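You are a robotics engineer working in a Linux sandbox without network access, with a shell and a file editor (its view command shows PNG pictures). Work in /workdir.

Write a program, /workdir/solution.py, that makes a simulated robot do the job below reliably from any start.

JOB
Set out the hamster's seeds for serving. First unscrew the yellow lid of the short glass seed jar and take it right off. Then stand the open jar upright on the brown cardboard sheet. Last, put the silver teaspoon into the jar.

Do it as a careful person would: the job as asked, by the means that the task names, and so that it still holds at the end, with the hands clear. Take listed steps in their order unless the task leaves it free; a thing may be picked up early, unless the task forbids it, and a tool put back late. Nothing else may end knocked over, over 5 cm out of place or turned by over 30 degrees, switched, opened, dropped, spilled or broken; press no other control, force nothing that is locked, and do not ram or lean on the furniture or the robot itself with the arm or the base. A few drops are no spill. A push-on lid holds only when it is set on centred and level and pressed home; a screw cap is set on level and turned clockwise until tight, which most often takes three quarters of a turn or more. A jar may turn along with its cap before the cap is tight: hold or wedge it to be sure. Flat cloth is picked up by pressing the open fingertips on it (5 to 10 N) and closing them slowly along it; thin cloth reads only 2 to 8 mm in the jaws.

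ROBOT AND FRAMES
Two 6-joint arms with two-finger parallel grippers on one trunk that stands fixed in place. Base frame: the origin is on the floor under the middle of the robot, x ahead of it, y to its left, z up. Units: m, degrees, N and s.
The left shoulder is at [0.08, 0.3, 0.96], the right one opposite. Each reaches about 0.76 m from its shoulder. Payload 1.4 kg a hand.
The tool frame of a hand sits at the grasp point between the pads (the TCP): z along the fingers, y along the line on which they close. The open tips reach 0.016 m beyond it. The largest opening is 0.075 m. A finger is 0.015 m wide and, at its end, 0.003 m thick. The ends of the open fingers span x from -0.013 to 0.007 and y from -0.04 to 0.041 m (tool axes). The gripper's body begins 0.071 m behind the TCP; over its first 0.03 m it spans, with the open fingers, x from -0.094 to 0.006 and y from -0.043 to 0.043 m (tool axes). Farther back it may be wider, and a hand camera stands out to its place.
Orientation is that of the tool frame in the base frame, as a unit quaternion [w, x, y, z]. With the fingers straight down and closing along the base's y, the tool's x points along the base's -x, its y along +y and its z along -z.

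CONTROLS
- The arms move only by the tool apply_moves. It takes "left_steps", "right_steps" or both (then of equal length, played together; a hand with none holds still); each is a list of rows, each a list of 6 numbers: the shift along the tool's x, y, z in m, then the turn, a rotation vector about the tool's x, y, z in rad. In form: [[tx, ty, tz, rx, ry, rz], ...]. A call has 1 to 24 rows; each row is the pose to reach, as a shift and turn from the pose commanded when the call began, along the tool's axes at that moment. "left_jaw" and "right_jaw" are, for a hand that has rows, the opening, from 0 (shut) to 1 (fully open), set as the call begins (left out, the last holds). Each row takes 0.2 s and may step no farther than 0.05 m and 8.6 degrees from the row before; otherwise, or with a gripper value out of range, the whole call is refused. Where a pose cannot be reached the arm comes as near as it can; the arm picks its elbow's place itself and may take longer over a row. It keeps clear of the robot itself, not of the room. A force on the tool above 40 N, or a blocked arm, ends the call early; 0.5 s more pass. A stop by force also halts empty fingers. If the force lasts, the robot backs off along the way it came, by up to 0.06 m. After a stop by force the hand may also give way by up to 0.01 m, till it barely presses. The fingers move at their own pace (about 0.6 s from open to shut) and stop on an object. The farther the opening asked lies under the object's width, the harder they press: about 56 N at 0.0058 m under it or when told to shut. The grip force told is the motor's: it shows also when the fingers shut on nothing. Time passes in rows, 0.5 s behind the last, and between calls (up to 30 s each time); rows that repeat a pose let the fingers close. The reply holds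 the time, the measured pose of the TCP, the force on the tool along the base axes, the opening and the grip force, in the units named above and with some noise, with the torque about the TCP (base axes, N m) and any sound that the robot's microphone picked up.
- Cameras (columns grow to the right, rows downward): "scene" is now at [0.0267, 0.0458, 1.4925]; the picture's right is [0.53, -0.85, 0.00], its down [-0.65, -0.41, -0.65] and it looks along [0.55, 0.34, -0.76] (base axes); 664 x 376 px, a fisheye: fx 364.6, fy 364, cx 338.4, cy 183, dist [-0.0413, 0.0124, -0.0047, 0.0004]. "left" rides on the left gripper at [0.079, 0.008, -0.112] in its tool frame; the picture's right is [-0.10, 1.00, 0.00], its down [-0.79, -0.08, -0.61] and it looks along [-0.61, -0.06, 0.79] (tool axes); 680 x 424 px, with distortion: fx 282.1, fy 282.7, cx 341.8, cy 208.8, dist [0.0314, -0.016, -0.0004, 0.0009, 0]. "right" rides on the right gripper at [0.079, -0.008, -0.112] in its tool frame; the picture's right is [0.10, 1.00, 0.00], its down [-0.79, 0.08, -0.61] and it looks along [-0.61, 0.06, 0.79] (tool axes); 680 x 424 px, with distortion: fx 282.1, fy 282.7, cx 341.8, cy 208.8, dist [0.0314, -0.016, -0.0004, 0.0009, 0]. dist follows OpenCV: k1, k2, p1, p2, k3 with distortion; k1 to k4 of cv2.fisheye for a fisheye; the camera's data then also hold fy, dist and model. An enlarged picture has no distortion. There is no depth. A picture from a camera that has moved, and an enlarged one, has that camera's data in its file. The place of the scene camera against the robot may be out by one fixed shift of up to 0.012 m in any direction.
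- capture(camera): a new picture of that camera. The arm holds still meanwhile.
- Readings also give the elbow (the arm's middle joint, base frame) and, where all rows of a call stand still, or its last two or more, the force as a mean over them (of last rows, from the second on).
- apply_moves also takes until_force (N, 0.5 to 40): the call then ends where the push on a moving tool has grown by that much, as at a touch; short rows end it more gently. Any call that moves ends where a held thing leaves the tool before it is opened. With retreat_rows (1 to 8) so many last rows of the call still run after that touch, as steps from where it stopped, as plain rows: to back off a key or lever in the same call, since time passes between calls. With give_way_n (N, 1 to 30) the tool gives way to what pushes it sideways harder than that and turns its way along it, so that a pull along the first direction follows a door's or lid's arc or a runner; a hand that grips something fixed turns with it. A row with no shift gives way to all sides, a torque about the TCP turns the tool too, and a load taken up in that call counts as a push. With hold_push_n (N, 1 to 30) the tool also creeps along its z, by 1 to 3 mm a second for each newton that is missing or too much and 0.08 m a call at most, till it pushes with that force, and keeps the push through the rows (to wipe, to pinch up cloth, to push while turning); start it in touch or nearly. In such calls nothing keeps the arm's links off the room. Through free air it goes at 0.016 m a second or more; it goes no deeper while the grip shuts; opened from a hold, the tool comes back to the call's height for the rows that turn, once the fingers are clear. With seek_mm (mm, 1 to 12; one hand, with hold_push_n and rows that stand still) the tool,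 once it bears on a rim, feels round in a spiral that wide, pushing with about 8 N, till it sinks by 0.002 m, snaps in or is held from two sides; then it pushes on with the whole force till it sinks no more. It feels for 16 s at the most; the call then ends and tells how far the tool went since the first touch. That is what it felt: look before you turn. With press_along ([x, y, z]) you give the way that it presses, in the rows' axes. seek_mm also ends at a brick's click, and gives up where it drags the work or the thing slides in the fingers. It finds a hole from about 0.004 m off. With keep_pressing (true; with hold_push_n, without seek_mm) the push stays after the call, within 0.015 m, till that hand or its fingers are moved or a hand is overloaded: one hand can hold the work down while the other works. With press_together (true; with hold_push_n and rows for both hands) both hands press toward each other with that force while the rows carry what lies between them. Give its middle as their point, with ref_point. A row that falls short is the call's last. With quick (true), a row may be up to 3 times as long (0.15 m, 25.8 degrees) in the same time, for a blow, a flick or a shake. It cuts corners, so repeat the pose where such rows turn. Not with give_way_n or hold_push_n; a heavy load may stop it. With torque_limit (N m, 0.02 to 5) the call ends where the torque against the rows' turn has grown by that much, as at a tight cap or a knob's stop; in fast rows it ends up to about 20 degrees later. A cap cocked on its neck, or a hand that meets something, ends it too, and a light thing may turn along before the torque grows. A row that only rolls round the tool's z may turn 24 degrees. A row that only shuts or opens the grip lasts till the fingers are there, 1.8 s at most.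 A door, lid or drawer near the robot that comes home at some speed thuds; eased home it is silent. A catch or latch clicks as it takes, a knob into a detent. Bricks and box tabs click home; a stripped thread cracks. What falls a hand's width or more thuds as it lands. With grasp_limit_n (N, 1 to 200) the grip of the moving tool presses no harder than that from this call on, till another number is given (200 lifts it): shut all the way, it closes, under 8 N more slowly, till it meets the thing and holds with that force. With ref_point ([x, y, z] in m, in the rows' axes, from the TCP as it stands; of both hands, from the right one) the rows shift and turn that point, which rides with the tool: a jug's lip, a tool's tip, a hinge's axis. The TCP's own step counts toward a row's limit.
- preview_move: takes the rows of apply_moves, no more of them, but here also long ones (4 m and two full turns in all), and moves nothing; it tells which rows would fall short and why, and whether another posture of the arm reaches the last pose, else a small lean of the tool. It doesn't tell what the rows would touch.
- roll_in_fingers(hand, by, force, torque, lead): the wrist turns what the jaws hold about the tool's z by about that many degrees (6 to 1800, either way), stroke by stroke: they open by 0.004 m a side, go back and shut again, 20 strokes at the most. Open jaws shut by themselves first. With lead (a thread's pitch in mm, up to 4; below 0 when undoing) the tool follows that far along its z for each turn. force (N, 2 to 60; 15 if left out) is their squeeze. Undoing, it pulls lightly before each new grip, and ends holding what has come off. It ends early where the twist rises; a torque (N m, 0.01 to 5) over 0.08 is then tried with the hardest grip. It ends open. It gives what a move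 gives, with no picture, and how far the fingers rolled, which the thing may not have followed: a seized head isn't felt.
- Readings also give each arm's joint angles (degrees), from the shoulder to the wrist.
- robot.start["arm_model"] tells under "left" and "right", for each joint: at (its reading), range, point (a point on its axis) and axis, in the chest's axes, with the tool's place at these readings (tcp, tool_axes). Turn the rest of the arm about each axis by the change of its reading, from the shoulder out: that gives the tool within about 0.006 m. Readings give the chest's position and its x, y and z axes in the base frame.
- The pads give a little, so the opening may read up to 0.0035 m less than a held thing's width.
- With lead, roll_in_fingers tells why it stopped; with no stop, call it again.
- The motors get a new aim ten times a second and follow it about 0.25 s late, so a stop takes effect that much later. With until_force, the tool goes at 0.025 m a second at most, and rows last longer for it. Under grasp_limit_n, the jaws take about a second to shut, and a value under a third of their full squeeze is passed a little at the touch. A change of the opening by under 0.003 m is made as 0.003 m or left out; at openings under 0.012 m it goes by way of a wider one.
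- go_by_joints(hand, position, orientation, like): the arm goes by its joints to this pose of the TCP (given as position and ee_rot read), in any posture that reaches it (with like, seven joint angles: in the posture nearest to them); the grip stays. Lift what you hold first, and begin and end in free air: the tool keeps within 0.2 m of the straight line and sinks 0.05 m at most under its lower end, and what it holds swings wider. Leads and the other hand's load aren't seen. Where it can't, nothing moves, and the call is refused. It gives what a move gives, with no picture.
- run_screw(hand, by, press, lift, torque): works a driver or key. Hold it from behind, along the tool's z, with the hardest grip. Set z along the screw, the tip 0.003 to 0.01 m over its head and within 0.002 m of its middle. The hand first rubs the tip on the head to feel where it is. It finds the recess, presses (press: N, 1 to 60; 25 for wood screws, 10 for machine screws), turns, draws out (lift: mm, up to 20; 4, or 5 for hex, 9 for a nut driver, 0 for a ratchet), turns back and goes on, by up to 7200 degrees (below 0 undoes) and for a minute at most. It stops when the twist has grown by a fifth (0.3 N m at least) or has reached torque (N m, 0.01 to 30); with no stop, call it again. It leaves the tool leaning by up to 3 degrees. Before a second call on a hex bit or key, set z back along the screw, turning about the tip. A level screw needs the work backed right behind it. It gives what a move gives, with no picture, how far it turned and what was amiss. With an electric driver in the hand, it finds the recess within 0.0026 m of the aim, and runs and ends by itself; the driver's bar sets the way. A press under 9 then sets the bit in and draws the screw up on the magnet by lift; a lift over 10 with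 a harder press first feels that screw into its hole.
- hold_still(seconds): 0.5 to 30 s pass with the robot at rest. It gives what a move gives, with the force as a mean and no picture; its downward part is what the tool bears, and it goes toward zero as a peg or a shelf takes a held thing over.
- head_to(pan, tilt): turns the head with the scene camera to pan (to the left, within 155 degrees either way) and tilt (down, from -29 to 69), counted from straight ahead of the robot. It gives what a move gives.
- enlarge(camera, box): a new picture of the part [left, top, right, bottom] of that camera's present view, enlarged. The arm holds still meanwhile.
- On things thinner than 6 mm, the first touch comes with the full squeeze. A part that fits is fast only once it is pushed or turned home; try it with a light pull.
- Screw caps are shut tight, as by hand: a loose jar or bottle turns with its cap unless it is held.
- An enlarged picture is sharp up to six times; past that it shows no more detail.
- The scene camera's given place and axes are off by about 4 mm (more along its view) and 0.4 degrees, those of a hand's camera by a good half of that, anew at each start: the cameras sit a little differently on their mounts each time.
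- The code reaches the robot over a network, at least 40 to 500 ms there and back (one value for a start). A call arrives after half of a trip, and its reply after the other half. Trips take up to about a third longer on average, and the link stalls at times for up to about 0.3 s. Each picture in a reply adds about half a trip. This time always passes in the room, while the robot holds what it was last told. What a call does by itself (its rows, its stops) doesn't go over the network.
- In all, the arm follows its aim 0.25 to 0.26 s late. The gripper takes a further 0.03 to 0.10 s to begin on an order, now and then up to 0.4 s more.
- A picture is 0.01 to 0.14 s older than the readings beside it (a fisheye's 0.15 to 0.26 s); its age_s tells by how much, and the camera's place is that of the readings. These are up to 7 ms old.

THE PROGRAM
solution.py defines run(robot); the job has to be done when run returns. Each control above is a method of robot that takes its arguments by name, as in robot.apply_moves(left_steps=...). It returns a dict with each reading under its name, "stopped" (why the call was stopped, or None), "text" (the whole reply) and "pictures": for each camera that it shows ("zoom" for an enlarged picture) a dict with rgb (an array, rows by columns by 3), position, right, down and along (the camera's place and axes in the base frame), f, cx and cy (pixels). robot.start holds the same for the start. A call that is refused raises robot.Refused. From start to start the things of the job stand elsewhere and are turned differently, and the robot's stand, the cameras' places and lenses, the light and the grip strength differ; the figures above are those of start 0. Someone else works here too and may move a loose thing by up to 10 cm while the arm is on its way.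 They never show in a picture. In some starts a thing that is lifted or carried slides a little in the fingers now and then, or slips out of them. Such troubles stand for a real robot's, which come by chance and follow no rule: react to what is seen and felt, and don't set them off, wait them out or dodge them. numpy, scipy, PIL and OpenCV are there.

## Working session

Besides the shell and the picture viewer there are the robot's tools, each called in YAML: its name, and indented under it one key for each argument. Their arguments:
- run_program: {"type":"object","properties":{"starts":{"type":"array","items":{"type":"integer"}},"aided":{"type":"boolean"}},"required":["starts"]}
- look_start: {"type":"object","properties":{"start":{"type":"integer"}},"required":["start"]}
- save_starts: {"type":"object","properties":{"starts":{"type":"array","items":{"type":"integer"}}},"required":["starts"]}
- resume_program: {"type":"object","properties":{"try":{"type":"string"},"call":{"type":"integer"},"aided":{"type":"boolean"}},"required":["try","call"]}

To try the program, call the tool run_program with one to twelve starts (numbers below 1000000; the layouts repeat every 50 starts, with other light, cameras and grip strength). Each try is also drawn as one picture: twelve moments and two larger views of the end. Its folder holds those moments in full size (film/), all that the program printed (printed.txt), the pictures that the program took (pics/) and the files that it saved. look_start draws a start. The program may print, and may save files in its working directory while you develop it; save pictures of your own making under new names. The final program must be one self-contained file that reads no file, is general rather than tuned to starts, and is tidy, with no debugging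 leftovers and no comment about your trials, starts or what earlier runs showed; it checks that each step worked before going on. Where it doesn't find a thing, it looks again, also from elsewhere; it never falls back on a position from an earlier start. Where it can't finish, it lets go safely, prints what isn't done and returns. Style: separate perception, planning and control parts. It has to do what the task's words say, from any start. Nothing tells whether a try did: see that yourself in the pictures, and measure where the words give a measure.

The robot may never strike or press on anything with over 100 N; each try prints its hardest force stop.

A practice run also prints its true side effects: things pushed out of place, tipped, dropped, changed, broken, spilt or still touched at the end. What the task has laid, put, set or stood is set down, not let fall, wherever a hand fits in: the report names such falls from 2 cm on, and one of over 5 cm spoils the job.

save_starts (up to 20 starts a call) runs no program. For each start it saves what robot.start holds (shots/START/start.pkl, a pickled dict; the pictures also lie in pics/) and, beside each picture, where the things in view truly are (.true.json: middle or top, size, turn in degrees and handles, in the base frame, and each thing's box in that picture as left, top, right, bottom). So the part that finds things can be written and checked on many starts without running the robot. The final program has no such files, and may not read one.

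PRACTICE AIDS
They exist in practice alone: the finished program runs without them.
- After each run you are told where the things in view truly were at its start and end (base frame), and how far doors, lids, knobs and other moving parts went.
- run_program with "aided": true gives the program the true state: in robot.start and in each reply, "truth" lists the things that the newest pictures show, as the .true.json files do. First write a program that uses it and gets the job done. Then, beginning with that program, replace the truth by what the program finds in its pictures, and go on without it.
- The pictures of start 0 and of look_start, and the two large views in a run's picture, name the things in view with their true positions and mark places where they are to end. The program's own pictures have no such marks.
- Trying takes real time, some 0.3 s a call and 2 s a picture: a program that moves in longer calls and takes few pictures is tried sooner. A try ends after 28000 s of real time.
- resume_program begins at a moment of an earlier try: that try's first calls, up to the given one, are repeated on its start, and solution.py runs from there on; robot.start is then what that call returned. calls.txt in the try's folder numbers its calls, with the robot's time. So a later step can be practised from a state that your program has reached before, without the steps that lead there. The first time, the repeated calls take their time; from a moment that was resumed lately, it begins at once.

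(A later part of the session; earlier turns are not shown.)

```bash
cd /workdir && wc -l src/*.py dev/*.py && cat src/a_geometry.py
```

```text
  176 src/a_geometry.py
  143 src/b_model.py
  244 src/c_perception.py
  114 src/e_control.py
   81 dev/base.py
   28 dev/dbg.py
   27 dev/e1.py
   32 dev/e2.py
   61 dev/e3.py
   85 dev/gt.py
  991 total
"""Open the seed jar, stand it on the cardboard sheet and put the teaspoon into it."""
import itertools
from collections import namedtuple

import cv2
import numpy as np
from scipy import ndimage
from scipy.spatial.transform import Rotation, Slerp

# Sizes of the things of the job (m); heights count from the surface they stand on.
JAR_RADIUS, JAR_HEIGHT = 0.033, 0.098
LID_RADIUS, LID_BOTTOM, LID_TOP = 0.028, 0.086, 0.101
SHEET_SIZE, SHEET_THICKNESS = np.array([0.132, 0.106]), 0.004
SPOON_LENGTH = 0.14
USUAL_TABLE_HEIGHT = 0.75
JAW_SPAN = 0.075
HANDS = ("left", "right")
UP = np.array([0.0, 0.0, 1.0])


class Trouble(Exception):
    """A step could not be done."""


# ======================================================================= geometry

Pose = namedtuple("Pose", "p R")


def turn(vector):
    return cv2.Rodrigues(np.asarray(vector, float))[0]


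def turn_vector(matrix):
    return Rotation.from_matrix(matrix).as_rotvec()


def about(axis, degrees):
    return turn(np.eye(3)["xyz".index(axis)] * np.radians(degrees))


def unit(v):
    return v / (np.linalg.norm(v, axis=-1, keepdims=True) + 1e-12)


def level(heading):
    """Horizontal unit vector(s) for a heading in degrees."""
    a = np.radians(heading)
    return np.stack([np.cos(a), np.sin(a), 0 * a], -1)


def heading_of(v):
    return float(np.degrees(np.arctan2(v[1], v[0])))


def at(xy, z):
    return np.array([xy[0], xy[1], z])


def tool_axes(heading, pitch, roll=0.0):
    """Fingers along `heading`, `pitch` degrees below level; at no roll the camera is underneath."""
    return about("z", heading) @ about("y", 90 + pitch) @ about("z", roll)


def shifted(pose, shift):
    return Pose(pose.p + shift, pose.R)


def backed(pose, distance):
    return shifted(pose, -distance * pose.R[:, 2])


def gap(a, b):
    """Distance (m) and angle (degrees) between two poses."""
    return np.linalg.norm(a.p - b.p), np.degrees(np.linalg.norm(turn_vector(a.R.T @ b.R)))


def straight(a, b, step=0.02, degrees=6.0):
    """Poses along the straight way from a (left out) to b."""
    distance, angle = gap(a, b)
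    count = int(max(1, np.ceil(distance / step), np.ceil(angle / degrees)))
    parts = np.arange(1, count + 1) / count
    turns = Slerp([0, 1], Rotation.from_matrix([a.R, b.R]))(parts).as_matrix()
    return [Pose(a.p + (b.p - a.p) * s, R) for s, R in zip(parts, turns)]


class Lens:
    """The inner geometry of a picture's camera."""

    def __init__(self, picture):
        self.model = picture.get("model")
        self.dist = np.asarray(picture.get("dist", np.zeros(5)), float)
        self.focal = np.array([picture["f"], picture.get("fy", picture["f"])])
        self.centre = np.array([picture["cx"], picture["cy"]])

    def pixels(self, local):
        x, y, z = np.moveaxis(local, -1, 0)
        if self.model == "fisheye":
            r = np.hypot(x, y) + 1e-12
            t = np.arctan2(r, z)
            scale = t * np.polyval([*self.dist[::-1], 1], t * t) / r
            return np.stack([x * scale, y * scale], -1) * self.focal + self.centre
        k1, k2, p1, p2, k3 = self.dist
        u, v = x / np.maximum(z, 1e-3), y / np.maximum(z, 1e-3)
        r2 = np.minimum(u * u + v * v, 2.5)
        scale = 1 + k1 * r2 + k2 * r2 ** 2 + k3 * r2 ** 3
        return np.stack([u * scale + 2 * p1 * u * v + p2 * (r2 + 2 * u * u),
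                         v * scale + p1 * (r2 + 2 * v * v) + 2 * p2 * u * v], -1) * self.focal + self.centre


class Camera(namedtuple("Camera", "p R lens")):
    """A lens at a place; the columns of R are the picture's right, down and along."""

    def project(self, points):
        return self.lens.pixels((np.asarray(points) - self.p) @ self.R)


class Kinematics:
    """One arm: base yaw, three pitch joints, wrist yaw and wrist roll (angles in degrees)."""

    MASSES = np.array([1.3, 1.0, 0.45, 0.4, 0.6])
    FINGERS_DOWN = np.array([0.0, 0.0, 90.0, 90.0, 90.0, 0.0])

    def __init__(self, model, chest):
        axes = np.array(model["axis"])
        self.real = np.linalg.norm(axes, axis=1) > 0.5
        self.limits = np.array(model["range"])[self.real]
        self.zero = np.array(model["at"])[self.real]
        self.points, self.axes = np.array(model["point"])[self.real] + chest, unit(axes[self.real])
        self.tool = Pose(np.array(model["tcp"]) + chest,
                         Rotation.from_matrix(np.array(model["tool_axes"]).T).as_matrix())
        self.tool, self.points, self.axes = self.chain(self.FINGERS_DOWN)
        self.zero = self.FINGERS_DOWN
        self.base = self.points[0]

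    def chain(self, q):
        """The tool's pose, and each joint's place and axis."""
        R, t, points, axes = np.eye(3), np.zeros(3), [], []
        for point, axis, angle in zip(self.points, self.axes, np.radians(q - self.zero)):
            points.append(R @ point + t)
            axes.append(R @ axis)
            step = turn(axis * angle)
            R, t = R @ step, R @ (point - step @ point) + t
        return Pose(R @ self.tool.p + t, R @ self.tool.R), np.array(points), np.array(axes)

    def forward(self, q):
        return self.chain(q)[0]

    def weight_torques(self, q):
        tool, points, axes = self.chain(q)
        centres = np.array([points[1:3].mean(0), points[2:4].mean(0), points[4], points[5],
                            (points[5] + tool.p) / 2])
        weights = -9.8 * self.MASSES[:, None] * UP
        return np.array([axes[j] @ np.cross(centres - points[j], weights)[max(j - 1, 0):].sum(0)
                         for j in range(6)])

    def inverse(self, pose):
        """Joint angles for a pose, and the degrees they leave to the nearest limit (below 0: unreachable)."""
        wrist0 = at(self.points[5], self.points[4][2])
        spin = pose.R @ self.tool.R.T
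        wrist = pose.p + spin @ (wrist0 - self.tool.p) - self.base
        yaw = heading_of(wrist)
        pitch, swing, roll = Rotation.from_matrix(about("z", -yaw) @ spin).as_euler("YXZ", degrees=True)
        target = (about("z", -yaw) @ wrist + about("y", pitch) @ (self.points[3] - wrist0)
                  + self.base - self.points[1])
        upper, fore = (complex(v[2], v[0]) for v in np.diff(self.points[1:4], axis=0))
        target = complex(target[2], target[0])
        cosine = (abs(target) ** 2 - abs(upper) ** 2 - abs(fore) ** 2) / (2 * abs(upper) * abs(fore))
        bend = np.arccos(np.clip(cosine, -1, 1))
        elbow = bend - np.angle(fore / upper)
        shoulder, elbow = np.degrees([np.angle(target / (upper + fore * np.exp(1j * elbow))), elbow])
        signs = np.sign([self.axes[0, 2], 1, 1, 1, self.axes[4, 0], self.axes[5, 2]])
        change = np.array([yaw, shoulder, elbow, (pitch + 270) % 360 - 270 - shoulder - elbow, swing, roll])
        q = self.zero + signs * change
        slack = min((q - self.limits[:, 0]).min(), (self.limits[:, 1] - q).min())
        return q, min(slack, np.degrees(bend) - 8, 900 * (1 - cosine) - 1)
```

```bash
cd /workdir && cat src/b_model.py src/e_control.py dev/dbg.py dev/e3.py
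```

```text
# ======================================================================= shape of the robot

def box(xs, ys, zs):
    return np.array(list(itertools.product(xs, ys, zs)))


def hand_parts(opening):
    """Convex parts of a gripper, as corner points in its tool frame."""
    parts = [box((-0.094, 0.004), (-0.047, 0.047), (-0.1, -0.068))]
    for side in (-1, 1):
        inner = side * opening / 2
        parts.append(np.vstack([box((-0.011, 0.006), (inner, inner + side * 0.003), (0.016,)),
                                box((-0.062, 0.003), (inner, inner + side * 0.029), (-0.064,))]))
    return parts


def hand_balls(opening):
    """Balls (x, y, z, radius) in the tool frame that cover a gripper, its camera and its wrist."""
    balls = [(0.079, 0, -0.112, 0.02), (0.04, 0, -0.122, 0.012), (-0.044, 0, -0.115, 0.036),
             (-0.044, 0, -0.167, 0.04)]
    balls += [(x, y, -0.078, 0.014) for x in (-0.082, -0.044, -0.005) for y in (-0.036, 0, 0.036)]
    for side in (-1, 1):
        for z, xs, thick in ((0.012, (-0.008, 0.003), 0.004), (-0.012, (-0.02, 0.001), 0.01),
                             (-0.036, (-0.038, -0.018, 0.001), 0.019), (-0.06, (-0.058, -0.03, 0.001), 0.028)):
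            balls += [(x, side * (opening / 2 + y), z, 0.004) for x in xs for y in {0.003, thick - 0.002}]
    return np.array(balls)


def arm_balls(kinematics, q):
    """Balls (x, y, z, radius) in the base frame that cover an arm's links."""
    points = kinematics.chain(q)[1]
    centres = np.vstack([np.linspace(points[1], points[2], 8), np.linspace(points[2], points[3], 8)])
    radii = np.r_[np.linspace(0.04, 0.055, 8), np.linspace(0.055, 0.045, 8)]
    return np.vstack([np.c_[centres, radii], [*points[4], 0.04]])


def placed(pose, points):
    """Points (or balls) given in a pose's frame, in the base frame."""
    return np.concatenate([points[..., :3] @ pose.R.T + pose.p, points[..., 3:]], -1)


# ======================================================================= estimation

class Belief:
    """One Gaussian over the robot's calibration errors and the places of the things."""

    def __init__(self):
        self.x, self.P, self.index = np.zeros(0), np.zeros((0, 0)), {}

    def __getitem__(self, name):
        return self.x[self.index[name]]

    def __contains__(self, name):
        return name in self.index

    def having(self, x):
        other = Belief()
        other.x, other.P, other.index = x, self.P, self.index
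        return other

    def reset(self, name, mean, spread):
        if name not in self.index:
            self.index[name] = len(self.x) + np.arange(len(mean))
            self.x, self.P = np.pad(self.x, (0, len(mean))), np.pad(self.P, (0, len(mean)))
        i = self.index[name]
        self.x[i], self.P[i], self.P[:, i] = mean, 0, 0
        self.P[i, i] = np.square(spread)

    def loosen(self, name, spread, keep=1.0):
        """Let an entry drift: it keeps that share of its value and gains that much spread."""
        i = self.index[name]
        self.x[i] *= keep
        self.P[i] *= keep
        self.P[:, i] *= keep
        self.P[i, i] += np.square(spread)

    def slopes(self, function, names):
        """The value of function(belief) and its derivatives by the named entries."""
        value = function(self)
        slopes = np.zeros((len(value), len(self.x)))
        for i in np.concatenate([self.index[name] for name in set(names)]):
            x = self.x.copy()
            x[i] += 1e-5
            slopes[:, i] = (function(self.having(x)) - value) / 1e-5
        return value, slopes

    def solved(self, slopes, misfit, noise):
        """Mean and covariance after measuring slopes @ (x - mean) = misfit."""
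        gain = np.linalg.solve(slopes @ self.P @ slopes.T + noise, slopes @ self.P).T
        P = self.P - gain @ slopes @ self.P
        return self.x + gain @ misfit, (P + P.T) / 2

    def require(self, function, names, spread):
        """Take in that function(belief) is zero, give or take spread."""
        value, slopes = self.slopes(function, names)
        self.x, self.P = self.solved(slopes, -value, np.diag(np.square(spread) * np.ones(len(value))))


def nudged(pose, error):
    return Pose(pose.p + error[:3], turn(error[3:]) @ pose.R)


class ArmModel:
    """Relates an arm's readings to where its tool truly is: joint offsets, sag and a local rest."""

    OFFSET_SPREAD = np.radians([0.8, 0.8, 0.8, 2.5, 2.0, 1.5])
    SAG = np.radians([0.0, 0.08, 0.08, 0.6, 0.6, 0.6])
    MOUNT_SPREAD = np.array([0.0012] * 3 + [0.0025] * 3)
    REST_SPREAD = np.array([0.0015] * 3 + [0.005] * 3)

    def __init__(self, name, kinematics, belief):
        self.kinematics = kinematics
        self.names = self.offsets, self.sag, self.rest, self.mount = [
            f"{name} {part}" for part in ("offsets", "sag", "rest", "mount")]
        belief.reset(self.offsets, np.zeros(6), self.OFFSET_SPREAD)
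        belief.reset(self.sag, np.ones(6), np.full(6, 0.5))
        belief.reset(self.rest, np.zeros(6), self.REST_SPREAD)
        belief.reset(self.mount, np.zeros(6), self.MOUNT_SPREAD)

    def joint_errors(self, belief, torques):
        return np.degrees(belief[self.offsets] + belief[self.sag] * self.SAG * torques)

    def corrector(self, q, read):
        """A function from a belief to the true pose of the tool for these readings."""
        torques, ideal = self.kinematics.weight_torques(q), self.kinematics.forward(q)

        def true_pose(belief):
            bent = self.kinematics.forward(q + self.joint_errors(belief, torques))
            return nudged(Pose(read.p + bent.p - ideal.p, bent.R @ ideal.R.T @ read.R), belief[self.rest])
        return true_pose

    def joints_for(self, belief, pose):
        """The joint readings at which the tool truly has this pose, and their slack to the limits."""
        q, slack = self.kinematics.inverse(nudged(pose, -belief[self.rest]))
        q = q - self.joint_errors(belief, self.kinematics.weight_torques(q))
        low, high = self.kinematics.limits.T
        return q, min(slack, (q - low).min(), (high - q).min())

    def travelled(self, belief, degrees):
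        keep = np.exp(-degrees / 60)
        belief.loosen(self.rest, self.REST_SPREAD * np.sqrt(1 - keep ** 2), keep)


# ======================================================================= control

FRICTION_BAND = np.array([0.15, 0.55, 0.5, 0.3, 0.3, 0.25])  # degrees by which a moving joint trails its aim


class Rig:
    """The robot with its latest readings, moved and looked through in true (believed) coordinates."""

    def __init__(self, robot, belief):
        self.robot, self.belief, self.state = robot, belief, robot.start
        chest = np.array(robot.start["chest position"])
        self.arms = {hand: ArmModel(hand, Kinematics(robot.start["arm_model"][hand], chest), belief)
                     for hand in HANDS}
        self.lead = {hand: np.zeros(6) for hand in HANDS}

    def call(self, name, **arguments):
        before = {hand: self.joints(hand) for hand in HANDS}
        reply = getattr(self.robot, name)(**arguments)
        if "left_position" in reply:
            self.state = reply
            for hand in HANDS:
                self.arms[hand].travelled(self.belief, np.abs(self.joints(hand) - before[hand]).max())
        return reply

    # ---- readings

    def joints(self, hand):
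        return np.array(self.state[f"{hand}_joint angles"])[self.arms[hand].kinematics.real]

    def reading(self, hand):
        w, x, y, z = self.state[f"{hand}_ee_rot"]
        return Pose(np.array(self.state[f"{hand}_position"]), Rotation.from_quat([x, y, z, w]).as_matrix())

    def pose(self, hand):
        return self.arms[hand].corrector(self.joints(hand), self.reading(hand))(self.belief)

    def opening(self, hand):
        return self.state[f"{hand}_grip_width"]

    def force(self, hand):
        return np.array(self.state[f"{hand}_contact_force"])

    # ---- pictures

    def hand_view(self, hand):
        picture = self.call("capture", camera=hand)["pictures"][hand]
        arm, read = self.arms[hand], self.reading(hand)
        true_pose = arm.corrector(self.joints(hand), read)

        def correct(belief, told):
            tool = true_pose(belief)
            mounted = nudged(Pose((told.p - read.p) @ read.R, read.R.T @ told.R), belief[arm.mount])
            return Pose(tool.p + tool.R @ mounted.p, tool.R @ mounted.R)
        return self.masked(View(picture, correct, arm.names), own=hand)

    def scene_view(self, box=None):
        if box is None:
            picture = self.call("capture", camera="scene")["pictures"]["scene"]
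        else:
            picture = self.call("enlarge", camera="scene", box=[int(v) for v in box])["pictures"]["zoom"]
        return self.masked(View(picture, lambda belief, told: nudged(told, belief["scene"]), ["scene"]))

    def masked(self, view, own=None):
        camera = view.camera(self.belief)
        for hand in HANDS:
            pose, opening = self.pose(hand), self.opening(hand)
            view.hide(camera, parts=[placed(pose, part) for part in hand_parts(opening)])
            if hand != own:
                view.hide(camera, balls=np.vstack([placed(pose, hand_balls(opening)[:4]),
                                                   arm_balls(self.arms[hand].kinematics, self.joints(hand))]))
        return view

    # ---- moves

    def play(self, hand, postures, rest=1, jaw=None, **options):
        """Move through joint postures, leading each joint by its friction; returns why it stopped early, if it did."""
        kinematics, start = self.arms[hand].kinematics, self.joints(hand)
        lead, aims = self.lead[hand], []
        for q, previous in zip(postures, [start, *postures]):
            lead = np.clip(lead + 5 * (q - previous), -FRICTION_BAND, FRICTION_BAND)
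            aims.append(q + lead - self.lead[hand])
        poses = [kinematics.forward(q) for q in aims + aims[-1:] * rest]
        origin, stopped = kinematics.forward(start), None
        if jaw is not None:
            options[f"{hand}_jaw"] = float(np.clip(jaw / JAW_SPAN, 0, 1))
        while poses and not stopped:
            chunk, poses = poses[:24], poses[24:]
            rows = [np.r_[(pose.p - origin.p) @ origin.R, turn_vector(origin.R.T @ pose.R)].tolist() for pose in chunk]
            reply = self.call("apply_moves", **{f"{hand}_steps": rows}, **options)
            stopped, origin = reply["stopped"] or ("out of reach" in reply["text"] and "out of reach"), chunk[-1]
        lag = 0 if stopped else self.lead[hand] + aims[-1] - self.joints(hand)
        self.lead[hand] = np.clip(lag, -FRICTION_BAND, FRICTION_BAND)
        return stopped or None

    def slide(self, hand, *goals, step=0.02, degrees=6.0, **options):
        """Move the tool along straight lines through the goals."""
        corners = [self.pose(hand), *goals]
        poses = [pose for a, b in zip(corners, corners[1:]) for pose in straight(a, b, step, degrees)]
        return self.play(hand, [self.arms[hand].joints_for(self.belief, pose)[0] for pose in poses], **options)

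    def settle(self, hand, goal, within=0.0012):
        """Take out what friction leaves between the tool and its goal."""
        for _ in range(4):
            distance, angle = gap(self.pose(hand), goal)
            if distance < within and angle < 1.2:
                return
            self.slide(hand, goal, step=0.01)

    def set_jaw(self, hand, opening, force=200.0):
        self.call("apply_moves", **{f"{hand}_steps": [[0.0] * 6] * 2, f"{hand}_jaw": float(opening / JAW_SPAN)},
                  grasp_limit_n=force)
        return self.opening(hand)

# ---- development hooks
import pickle as _pk
np.set_printoptions(precision=4, suppress=True, linewidth=200)
_LOG=open('log.txt','w'); _N=[0]
def log(*a): print(*a,file=_LOG,flush=True)
def draw(view,b,outs,tag=''):
    im=np.clip(view.rgb*220,0,255).astype(np.uint8); cam=view.camera(b)
    e=cv2.morphologyEx((view.open<.5).astype(np.uint8),cv2.MORPH_GRADIENT,np.ones((2,2),np.uint8))>0; im[e]=(0,160,0)
    for o in outs:
        if o.curves((cam.p-o.pose(b).p)@o.pose(b).R):
            for u in o.trace(b,cam)[1]: cv2.circle(im,tuple(int(round(v)) for v in np.clip(u,-9,2000)),1,(255,0,0),-1)
    cv2.imwrite(f'v{_N[0]:03d}_{tag}.jpg',im[...,::-1])
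_call=Rig.call
_STD=('time_s','left_','right_','chest','head pan')
def _logged(self,name,**k):
    r=_call(self,name,**k); _N[0]+=1
    h='left' if ('left_steps' in k or k.get('hand')=='left') else 'right'
    o={a:(len(v) if a.endswith('steps') else v) for a,v in k.items()}
    if 'left_position' in r:
        extra=[l[:150] for l in r['text'].split('\n') if not l.startswith(_STD) and 'joints allow' not in l]
        tr=' '.join(f"{t['name'][-3:]}{np.round(np.array(t['centre'])*1000).astype(int)}y{t['yaw']:.0f}t{t['tilt']}" for t in r.get('truth',[]) if t['name'] in _WATCH and 'yaw' in t)
        o=' '.join(f"{a.replace('_steps','').replace('grasp_limit_n','gl')}={v if not isinstance(v,float) else round(v,2)}" for a,v in o.items())
        P=self.pose(h)
        log(f"  #{_N[0]} {r['time_s']}s {name.replace('apply_moves','')} {o} p{np.round(P.p*1000,1)} h{heading_of(np.cross(P.R[:,1],UP)):.0f} F{np.round(r[h+'_contact_force']).astype(int)} Tz{r[h+'_torque'][2]} w{r[h+'_grip_width']*1000:.1f}/{r[h+'_finger_force']:.0f}",tr,r['stopped'] or '',extra or '')
    return r
_WATCH=['seed jar','seed jar lid']
Rig.call=_logged
def run(robot):
    b=Belief(); rig=Rig(robot,b); T={t['name']:t for t in robot.start['truth']}
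    ex=T['water dish']['centre'][0]-0.33; ey=T['water dish']['centre'][1]-0.33
    b.reset('scene',np.zeros(6),[.006]*3+[.005]*3); b.reset('table',[ex,0,.75],[.02,.03,.005])
    b.reset('jar',[*T['seed jar']['centre'][:2],0],[.02,.02,.0003]); b.reset('sheet',[*T['cardboard offcut']['centre'][:2],np.radians(T['cardboard offcut']['yaw'])],[.02,.02,.1])
    outs=[LidOutline(),SheetOutline(),EdgeOutline((ey+.03,.5))]
    def look(v,tag,h=None):
        p0=rig.pose(h) if h else None; j0=b['jar'].copy()
        g,sur,sh=fit_outlines(b,v,outs); b.x,b.P=g.x,g.P; draw(v,b,outs,tag)
        log('look',tag,round(sur,1),[None if x is None else round(float(x),2) for x in sh.values()],'jar',b['jar'][:2],None if h is None else np.round(((b['jar']-rig.pose(h).p)-(j0-p0.p))*1000,1))
    def jar(h): return b['jar']+(b['table'][2]+h)*UP
    def scene(tag,P=None,w=55):
        u,v=wide.camera(b).project(jar(.05) if P is None else P); look(rig.scene_view([u-w,v-w,u+w,v+w]),tag)
    rig.slide('left',Pose(np.array([.3,.4,.93]),tool_axes(0,90)),step=.03)
    rig.call('head_to',pan=5,tilt=57); wide=rig.scene_view(); look(wide,'wide')
    scene('all',np.array([.55,.05,.75]),160); scene('jar')
    # right hand fetches the jar
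    hd=heading_of(jar(0)-rig.arms['right'].kinematics.base); R=tool_axes(hd,35)
    grip=lambda:Pose(jar(.055)-.003*level(hd),R)
    rig.slide('right',backed(Pose(grip().p+[0,0,.06],tool_axes(hd,55)),.14),step=.03); look(rig.hand_view('right'),'r_over','right')
    for d in(.085,.05):
        rig.slide('right',backed(grip(),d)); look(rig.hand_view('right'),'r_stand','right')
    rig.settle('right',backed(grip(),.05)); rig.slide('right',grip(),step=.01); rig.settle('right',grip()); look(rig.hand_view('right'),'r_at','right')
    rig.set_jaw('right',0,30); P=rig.pose('right')
    spot=np.array([b['table'][0]+.09,ey+.06,P.p[2]]); G=Pose(spot,tool_axes(30,35))
    rig.slide('right',shifted(P,.015*UP),step=.005); rig.settle('right',shifted(P,.015*UP),.003)
    rig.slide('right',shifted(G,.015*UP),step=.015)
    rig.slide('right',shifted(G,-.002*UP),step=.004); rig.slide('right',shifted(G,-.004*UP),step=.002)
    rig.set_jaw('right',.075); P=rig.pose('right'); b.reset('jar',[*(P.p+.003*level(30))[:2],0],[.01,.01,.0003])
    rig.slide('right',backed(P,.07)); look(rig.hand_view('right'),'r_left','right'); scene('moved')
    hd=68; R=tool_axes(hd,6); hold=lambda:Pose(jar(.026)-.004*level(hd),R)
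    rig.slide('right',shifted(backed(hold(),.08),.11*UP),step=.03); look(rig.hand_view('right'),'r_high','right')
    for d in(.08,.05):
        rig.slide('right',shifted(hold(),-d*level(hd))); look(rig.hand_view('right'),'r_stand','right')
    rig.settle('right',shifted(hold(),-.05*level(hd))); rig.slide('right',hold(),step=.01); rig.settle('right',hold()); look(rig.hand_view('right'),'r_at','right')
    rig.set_jaw('right',0,200); b.loosen('jar',[.003,.003,0]); scene('held',w=80)
    top=lambda hd,h=.099:Pose(jar(h)-.003*level(hd),tool_axes(hd,30))
    rig.slide('left',Pose(jar(.17)-.2*level(-45),tool_axes(-45,55)),step=.03); look(rig.hand_view('left'),'l_over','left')
    for d in(.085,.05):
        rig.slide('left',backed(top(-70),d)); look(rig.hand_view('left'),'l_stand','left')
    rig.slide('left',top(-70),step=.01); rig.settle('left',top(-70)); look(rig.hand_view('left'),'l_at','left')
    arc=lambda a,c,h=.099:[top(x,h) for x in np.linspace(a,c,int(abs(a-c)/6)+2)[1:]]
    def prev(poses):
        o=rig.arms['left'].kinematics.forward(rig.joints('left')); P=[rig.arms['left'].kinematics.forward(rig.arms['left'].joints_for(b,p)[0]) for p in poses]
        log(robot.preview_move(left_steps=[np.r_[(p.p-o.p)@o.R,turn_vector(o.R.T@p.R)].tolist() for p in P])['text'][:400])
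    prev([top(x) for x in range(-70,30,5)]); prev([top(x) for x in range(-70,-140,-5)])
    rig.slide('left',*arc(-70,-100)); scene('both',w=80)
    for i in range(12):
        rig.settle('left',top(-100),.002)
        rig.set_jaw('left',0,200)
        if i==0:
            for a in range(-100,-45,10): rig.slide('left',*arc(a,a+10)); log('      holder',rig.pose('right').p,rig.state['right_torque'])
        else: rig.slide('left',*arc(-100,-40))
        if i%3==0: rig.hand_view('left'); scene('rolled',w=80)
        z0=rig.pose('left').p[2]; r0=rig.pose('right').p[2]; P=rig.pose('left')
        rig.slide('left',shifted(P,.015*UP),step=.005); rise=rig.pose('left').p[2]-z0; log('RISE',rise,rig.pose('right').p[2]-r0)
        if rise>.011: break
        rig.slide('left',shifted(rig.pose('left'),-.015*UP),step=.005)
        rig.set_jaw('left',.07); rig.slide('left',*arc(-40,-100))
    rig.slide('left',shifted(rig.pose('left'),.025*UP),step=.005)
    rig.hand_view('right'); rig.hand_view('left'); scene('end',w=80)
```

```bash
cd /workdir && cat src/c_perception.py
```

```text
# ======================================================================= perception

def sample(image, pixels, outside=0.0):
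    pixels = np.asarray(pixels, np.float32)
    flat = pixels.reshape(-1, pixels.shape[-2], 2)
    values = cv2.remap(image, flat[..., 0], flat[..., 1], cv2.INTER_LINEAR, borderValue=[outside] * 3)
    return values.reshape(pixels.shape[:-1] + image.shape[2:])


def ramp(x, low, high):
    return np.clip((x - low) / (high - low), 0, 1)


def disc(radius):
    return cv2.getStructuringElement(cv2.MORPH_ELLIPSE, (2 * int(radius) + 1,) * 2)


def blobs(mask, least):
    """The connected patches of a mask with at least so many cells, largest first."""
    count, labels, stats, _ = cv2.connectedComponentsWithStats(mask.astype(np.uint8), connectivity=4)
    order = sorted(range(1, count), key=lambda i: -stats[i, cv2.CC_STAT_AREA])
    return [labels == i for i in order if stats[i, cv2.CC_STAT_AREA] >= least]


class View:
    """A picture with its colours balanced, its camera as a function of the belief, and what the robot hides."""

    def __init__(self, picture, correct, names):
        self.lens, self.names = Lens(picture), list(names)
        axes = np.array([picture["right"], picture["down"], picture["along"]]).T
        self.told = Pose(np.asarray(picture["position"], float), Rotation.from_matrix(axes).as_matrix())
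        self.correct = correct
        rgb = cv2.GaussianBlur(picture["rgb"].astype(np.float32), (0, 0), 0.7)
        palest = rgb.min(2)
        self.rgb = rgb / np.maximum(np.median(rgb[palest >= np.percentile(palest, 88)], axis=0), 40)
        self.open = np.ones(palest.shape, np.float32)

    def camera(self, belief):
        return Camera(*self.correct(belief, self.told), self.lens)

    def hide(self, camera, parts=(), balls=()):
        """Mark convex parts and balls (in the camera's frame of reference) as blocking the view."""
        for corners in parts:
            edges = np.concatenate([np.linspace(a, b, 4) for a, b in itertools.combinations(corners, 2)])
            edges = edges[(edges - camera.p) @ camera.R[:, 2] > 0.01]
            if len(edges) > 2:
                hull = cv2.convexHull(np.clip(camera.project(edges), -3000, 3000).astype(np.int32))
                cv2.fillConvexPoly(self.open, hull, 0)
                cv2.polylines(self.open, [hull], True, 0, 9)
        for ball in balls:
            ray = ball[:3] - camera.p
            if unit(ray) @ camera.R[:, 2] > 0.4 and np.linalg.norm(ray) > 2 * ball[3]:
                middle, rim = camera.project([ball[:3], ball[:3] + unit(np.cross(ray, camera.R[:, 1])) * ball[3]])
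                cv2.circle(self.open, tuple(int(v) for v in middle), int(np.linalg.norm(rim - middle)) + 3, 0, -1)


def yellowness(rgb):
    red, green, blue = np.moveaxis(rgb, -1, 0)
    return ramp((red - blue) / (red + blue + 0.04), 0.42, 0.55) * ramp(green / (red + 0.01), 0.4, 0.5) \
        * ramp(red, 0.07, 0.14)


def tanness(rgb):
    red, green, blue = np.moveaxis(rgb, -1, 0)
    return ramp((red - blue) / (red + blue + 0.1), 0.08, 0.16) * ramp(red, 0.35, 0.5) * ramp(red - green, -0.03, 0.0)


def paleness(rgb):
    return ramp(rgb.min(-1), 0.5, 0.75)


def ring(radius, z, degrees):
    return radius * level(degrees) + z * UP


class Outline:
    """The visible border of a thing. `curves` gives, in the thing's frame, lines of points
    and a point on their inner side; `member` is 1 on the thing; `contrast` drops across its border."""

    least_drop, least_share, searched = 0.06, 0.45, True

    def trace(self, belief, camera):
        """Border points in the thing's frame, their pixels and the outward normals in the picture."""
        pose = self.pose(belief)
        points, pixels, normals = [], [], []
        for line, inner in self.curves((camera.p - pose.p) @ pose.R):
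            seen = camera.project(placed(pose, line))
            tangent = unit(np.gradient(seen, axis=0))
            normal = tangent[:, ::-1] * [1, -1]
            inward = camera.project(placed(pose, line + 0.002 * unit(inner - line))) - seen
            ahead = unit(placed(pose, line) - camera.p) @ camera.R[:, 2] > 0.55
            points.append(line[ahead])
            pixels.append(seen[ahead])
            normals.append((normal * -np.sign((normal * inward).sum(1, keepdims=True)))[ahead])
        return [np.concatenate(v) for v in (points, pixels, normals)]


class LidOutline(Outline):
    name, names = "jar", ["jar", "table"]
    member = staticmethod(yellowness)

    @staticmethod
    def pose(belief):
        return Pose(belief["jar"] + belief["table"][2] * UP, np.eye(3))

    @staticmethod
    def contrast(rgb):
        return rgb[..., 0] - 2 * rgb[..., 2]

    @staticmethod
    def curves(eye):
        facing, middle = heading_of(eye), (LID_BOTTOM + LID_TOP) / 2 * UP
        half = np.degrees(np.arccos(min(LID_RADIUS / (np.hypot(*eye[:2]) + 1e-9), 1)))
        near = facing + np.linspace(-0.88, 0.88, 20) * half
        far = facing + 180 + np.linspace(-0.92, 0.92, 24) * (180 - half)
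        curves = [(ring(LID_RADIUS, LID_TOP, far if eye[2] > LID_TOP else near), middle)]
        if half > 25:
            curves.append((ring(LID_RADIUS, LID_BOTTOM, near), middle))
            curves += [(np.linspace(ring(LID_RADIUS, LID_BOTTOM + 0.003, side), ring(LID_RADIUS, LID_TOP - 0.003, side), 8),
                        middle) for side in (facing - half, facing + half)]
        return curves


class SheetOutline(Outline):
    name, names = "sheet", ["sheet", "table"]
    member = staticmethod(tanness)

    @staticmethod
    def pose(belief):
        x, y, yaw = belief["sheet"]
        return Pose(np.array([x, y, belief["table"][2] + SHEET_THICKNESS]), turn(yaw * UP))

    @staticmethod
    def contrast(rgb):
        return rgb[..., 0] - rgb[..., 2]

    @staticmethod
    def curves(eye):
        corners = np.array([[1, 1, 0], [1, -1, 0], [-1, -1, 0], [-1, 1, 0], [1, 1, 0]]) * at(SHEET_SIZE / 2, 0)
        if eye[2] < 0.2 * np.linalg.norm(eye):
            return []
        return [(np.linspace(a, b, 18)[1:-1], np.zeros(3)) for a, b in zip(corners, corners[1:])]


class EdgeOutline(Outline):
    """The table's near edge. The belief holds its x straight ahead of the robot, its slant and its height."""

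    name, names = "table", ["table"]
    member = staticmethod(paleness)
    least_drop, least_share, searched = 0.12, 0.3, False

    def __init__(self, span):
        self.span = span

    @staticmethod
    def pose(belief):
        x, slant, z = belief["table"]
        return Pose(np.array([x, 0.0, z]), turn(slant * UP))

    @staticmethod
    def contrast(rgb):
        return rgb.min(-1)

    def curves(self, eye):
        line = np.linspace([0, self.span[0], 0], [0, self.span[1], 0], 60)
        return [(line, line + [0.01, 0, 0])] if eye[2] > 0.04 else []


def best_shift(view, member, pixels, normals, reach):
    """The shift of an outline in the picture at which it best borders on its colour."""
    steps = np.arange(-reach, reach + 1, max(1.0, reach / 20))
    shifts = np.stack(np.meshgrid(steps, steps), -1).reshape(-1, 1, 2)
    depth = 2.5 + reach / 15
    inside, outside = (pixels + shifts + side * depth * normals for side in (-1, 1))
    score = ((sample(member, inside) - sample(member, outside)) * sample(view.open, outside)).mean(1)
    return shifts[np.argmax(score - 0.02 * np.linalg.norm(shifts[:, 0], axis=1) / reach), 0]


def find_edges(view, outline, member, pixels, normals, window):
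    """How far out along each normal the border lies, whether it was found, and whether it was in view."""
    steps = np.arange(-window - 1, window + 1.1, 0.25)
    track = pixels[:, None] + normals[:, None] * steps[:, None]
    profile = outline.contrast(sample(view.rgb, track))
    drop = profile[:, :-8] - profile[:, 8:]
    on_thing = sample(member, track[:, 4:-4] - 2 * normals[:, None])
    best = np.argmax(drop * on_thing, axis=1)
    rows = np.arange(len(best))
    near = np.clip(best[:, None] + np.arange(-5, 6), 0, drop.shape[1] - 1)
    weight = np.maximum(drop[rows[:, None], near] - 0.6 * drop[rows, best, None], 1e-9)
    offsets = (steps[4:-4][near] * weight).sum(1) / weight.sum(1)
    visible = sample(view.open, track[:, len(steps) // 2 - 8:len(steps) // 2 + 9]).min(1) > 0.9
    found = (visible & (drop[rows, best] > outline.least_drop) & (on_thing[rows, best] > 0.4)
             & (best > 0) & (best < drop.shape[1] - 1))
    return offsets, found, visible


def fit_outlines(belief, view, outlines):
    """Fit the belief to the borders seen in a picture. Returns the fitted belief, how far that is from the
    old one (in standard deviations), and for each thing the share of its border that was met (None: out of view)."""
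    members = {o.name: o.member(view.rgb).astype(np.float32) for o in outlines}
    guess, P, shares, surprise = belief.having(belief.x.copy()), belief.P, {}, 0.0
    for stage, window in enumerate((7, 6, 4, 3, 2.5)):
        camera, blocks, shares = view.camera(guess), [], {o.name: None for o in outlines}
        eyes = {o.name: (camera.p - o.pose(guess).p) @ o.pose(guess).R for o in outlines}
        traces = [(o, *o.trace(guess, camera)) for o in outlines if o.curves(eyes[o.name])]
        traces = [t for t in traces if len(t[1]) >= 8]
        if not traces:
            break

        def outward(b):
            eye = view.camera(b)
            return np.concatenate([(eye.project(placed(o.pose(b), points)) * normals).sum(1)
                                   for o, points, _, normals in traces])
        slopes = guess.slopes(outward, view.names + [n for o in outlines for n in o.names])[1]
        for (outline, _, pixels, normals), rows in zip(traces, np.split(slopes, np.cumsum([len(t[1]) for t in traces]))):
            doubt = np.sqrt(((rows @ P) * rows).sum(1)).mean()
            shift, width = np.zeros(2), window
            if outline.searched and stage == 0:
                shift = best_shift(view, members[outline.name], pixels, normals, np.clip(3.5 * doubt, 12, 70))
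            elif not outline.searched:
                if stage == 0:
                    continue
                width = np.clip(3 * doubt, window, 25)
            offsets, found, visible = find_edges(view, outline, members[outline.name], pixels + shift, normals, width)
            if visible.sum() < max(8, 0.3 * len(visible) * outline.searched):
                continue
            shares[outline.name] = (found & (np.abs(offsets) < 1.5)).sum() / visible.sum()
            if found.sum() >= max(6, outline.least_share * visible.sum()):
                blocks.append((rows[found], (offsets + normals @ shift)[found]))
        if not blocks:
            break
        rows, offsets = (np.concatenate(v) for v in zip(*blocks))
        group = np.concatenate([np.full(len(b[1]), i) for i, b in enumerate(blocks)])
        misfit, scale = offsets + rows @ (guess.x - belief.x), np.ones(len(offsets))
        for _ in range(4):
            noise = np.diag(scale * 1.2 ** 2) + 0.5 ** 2 * (group[:, None] == group)
            x, P = belief.solved(rows, misfit, noise)
            scale = 1 + ((misfit - rows @ (x - belief.x)) / (window / 3)) ** 4
        guess = belief.having(x)
        surprise = np.sqrt(max((x - belief.x) @ np.linalg.pinv(belief.P, 1e-12, True) @ (x - belief.x), 0))
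    guess.P = P
    return guess, surprise, shares
```

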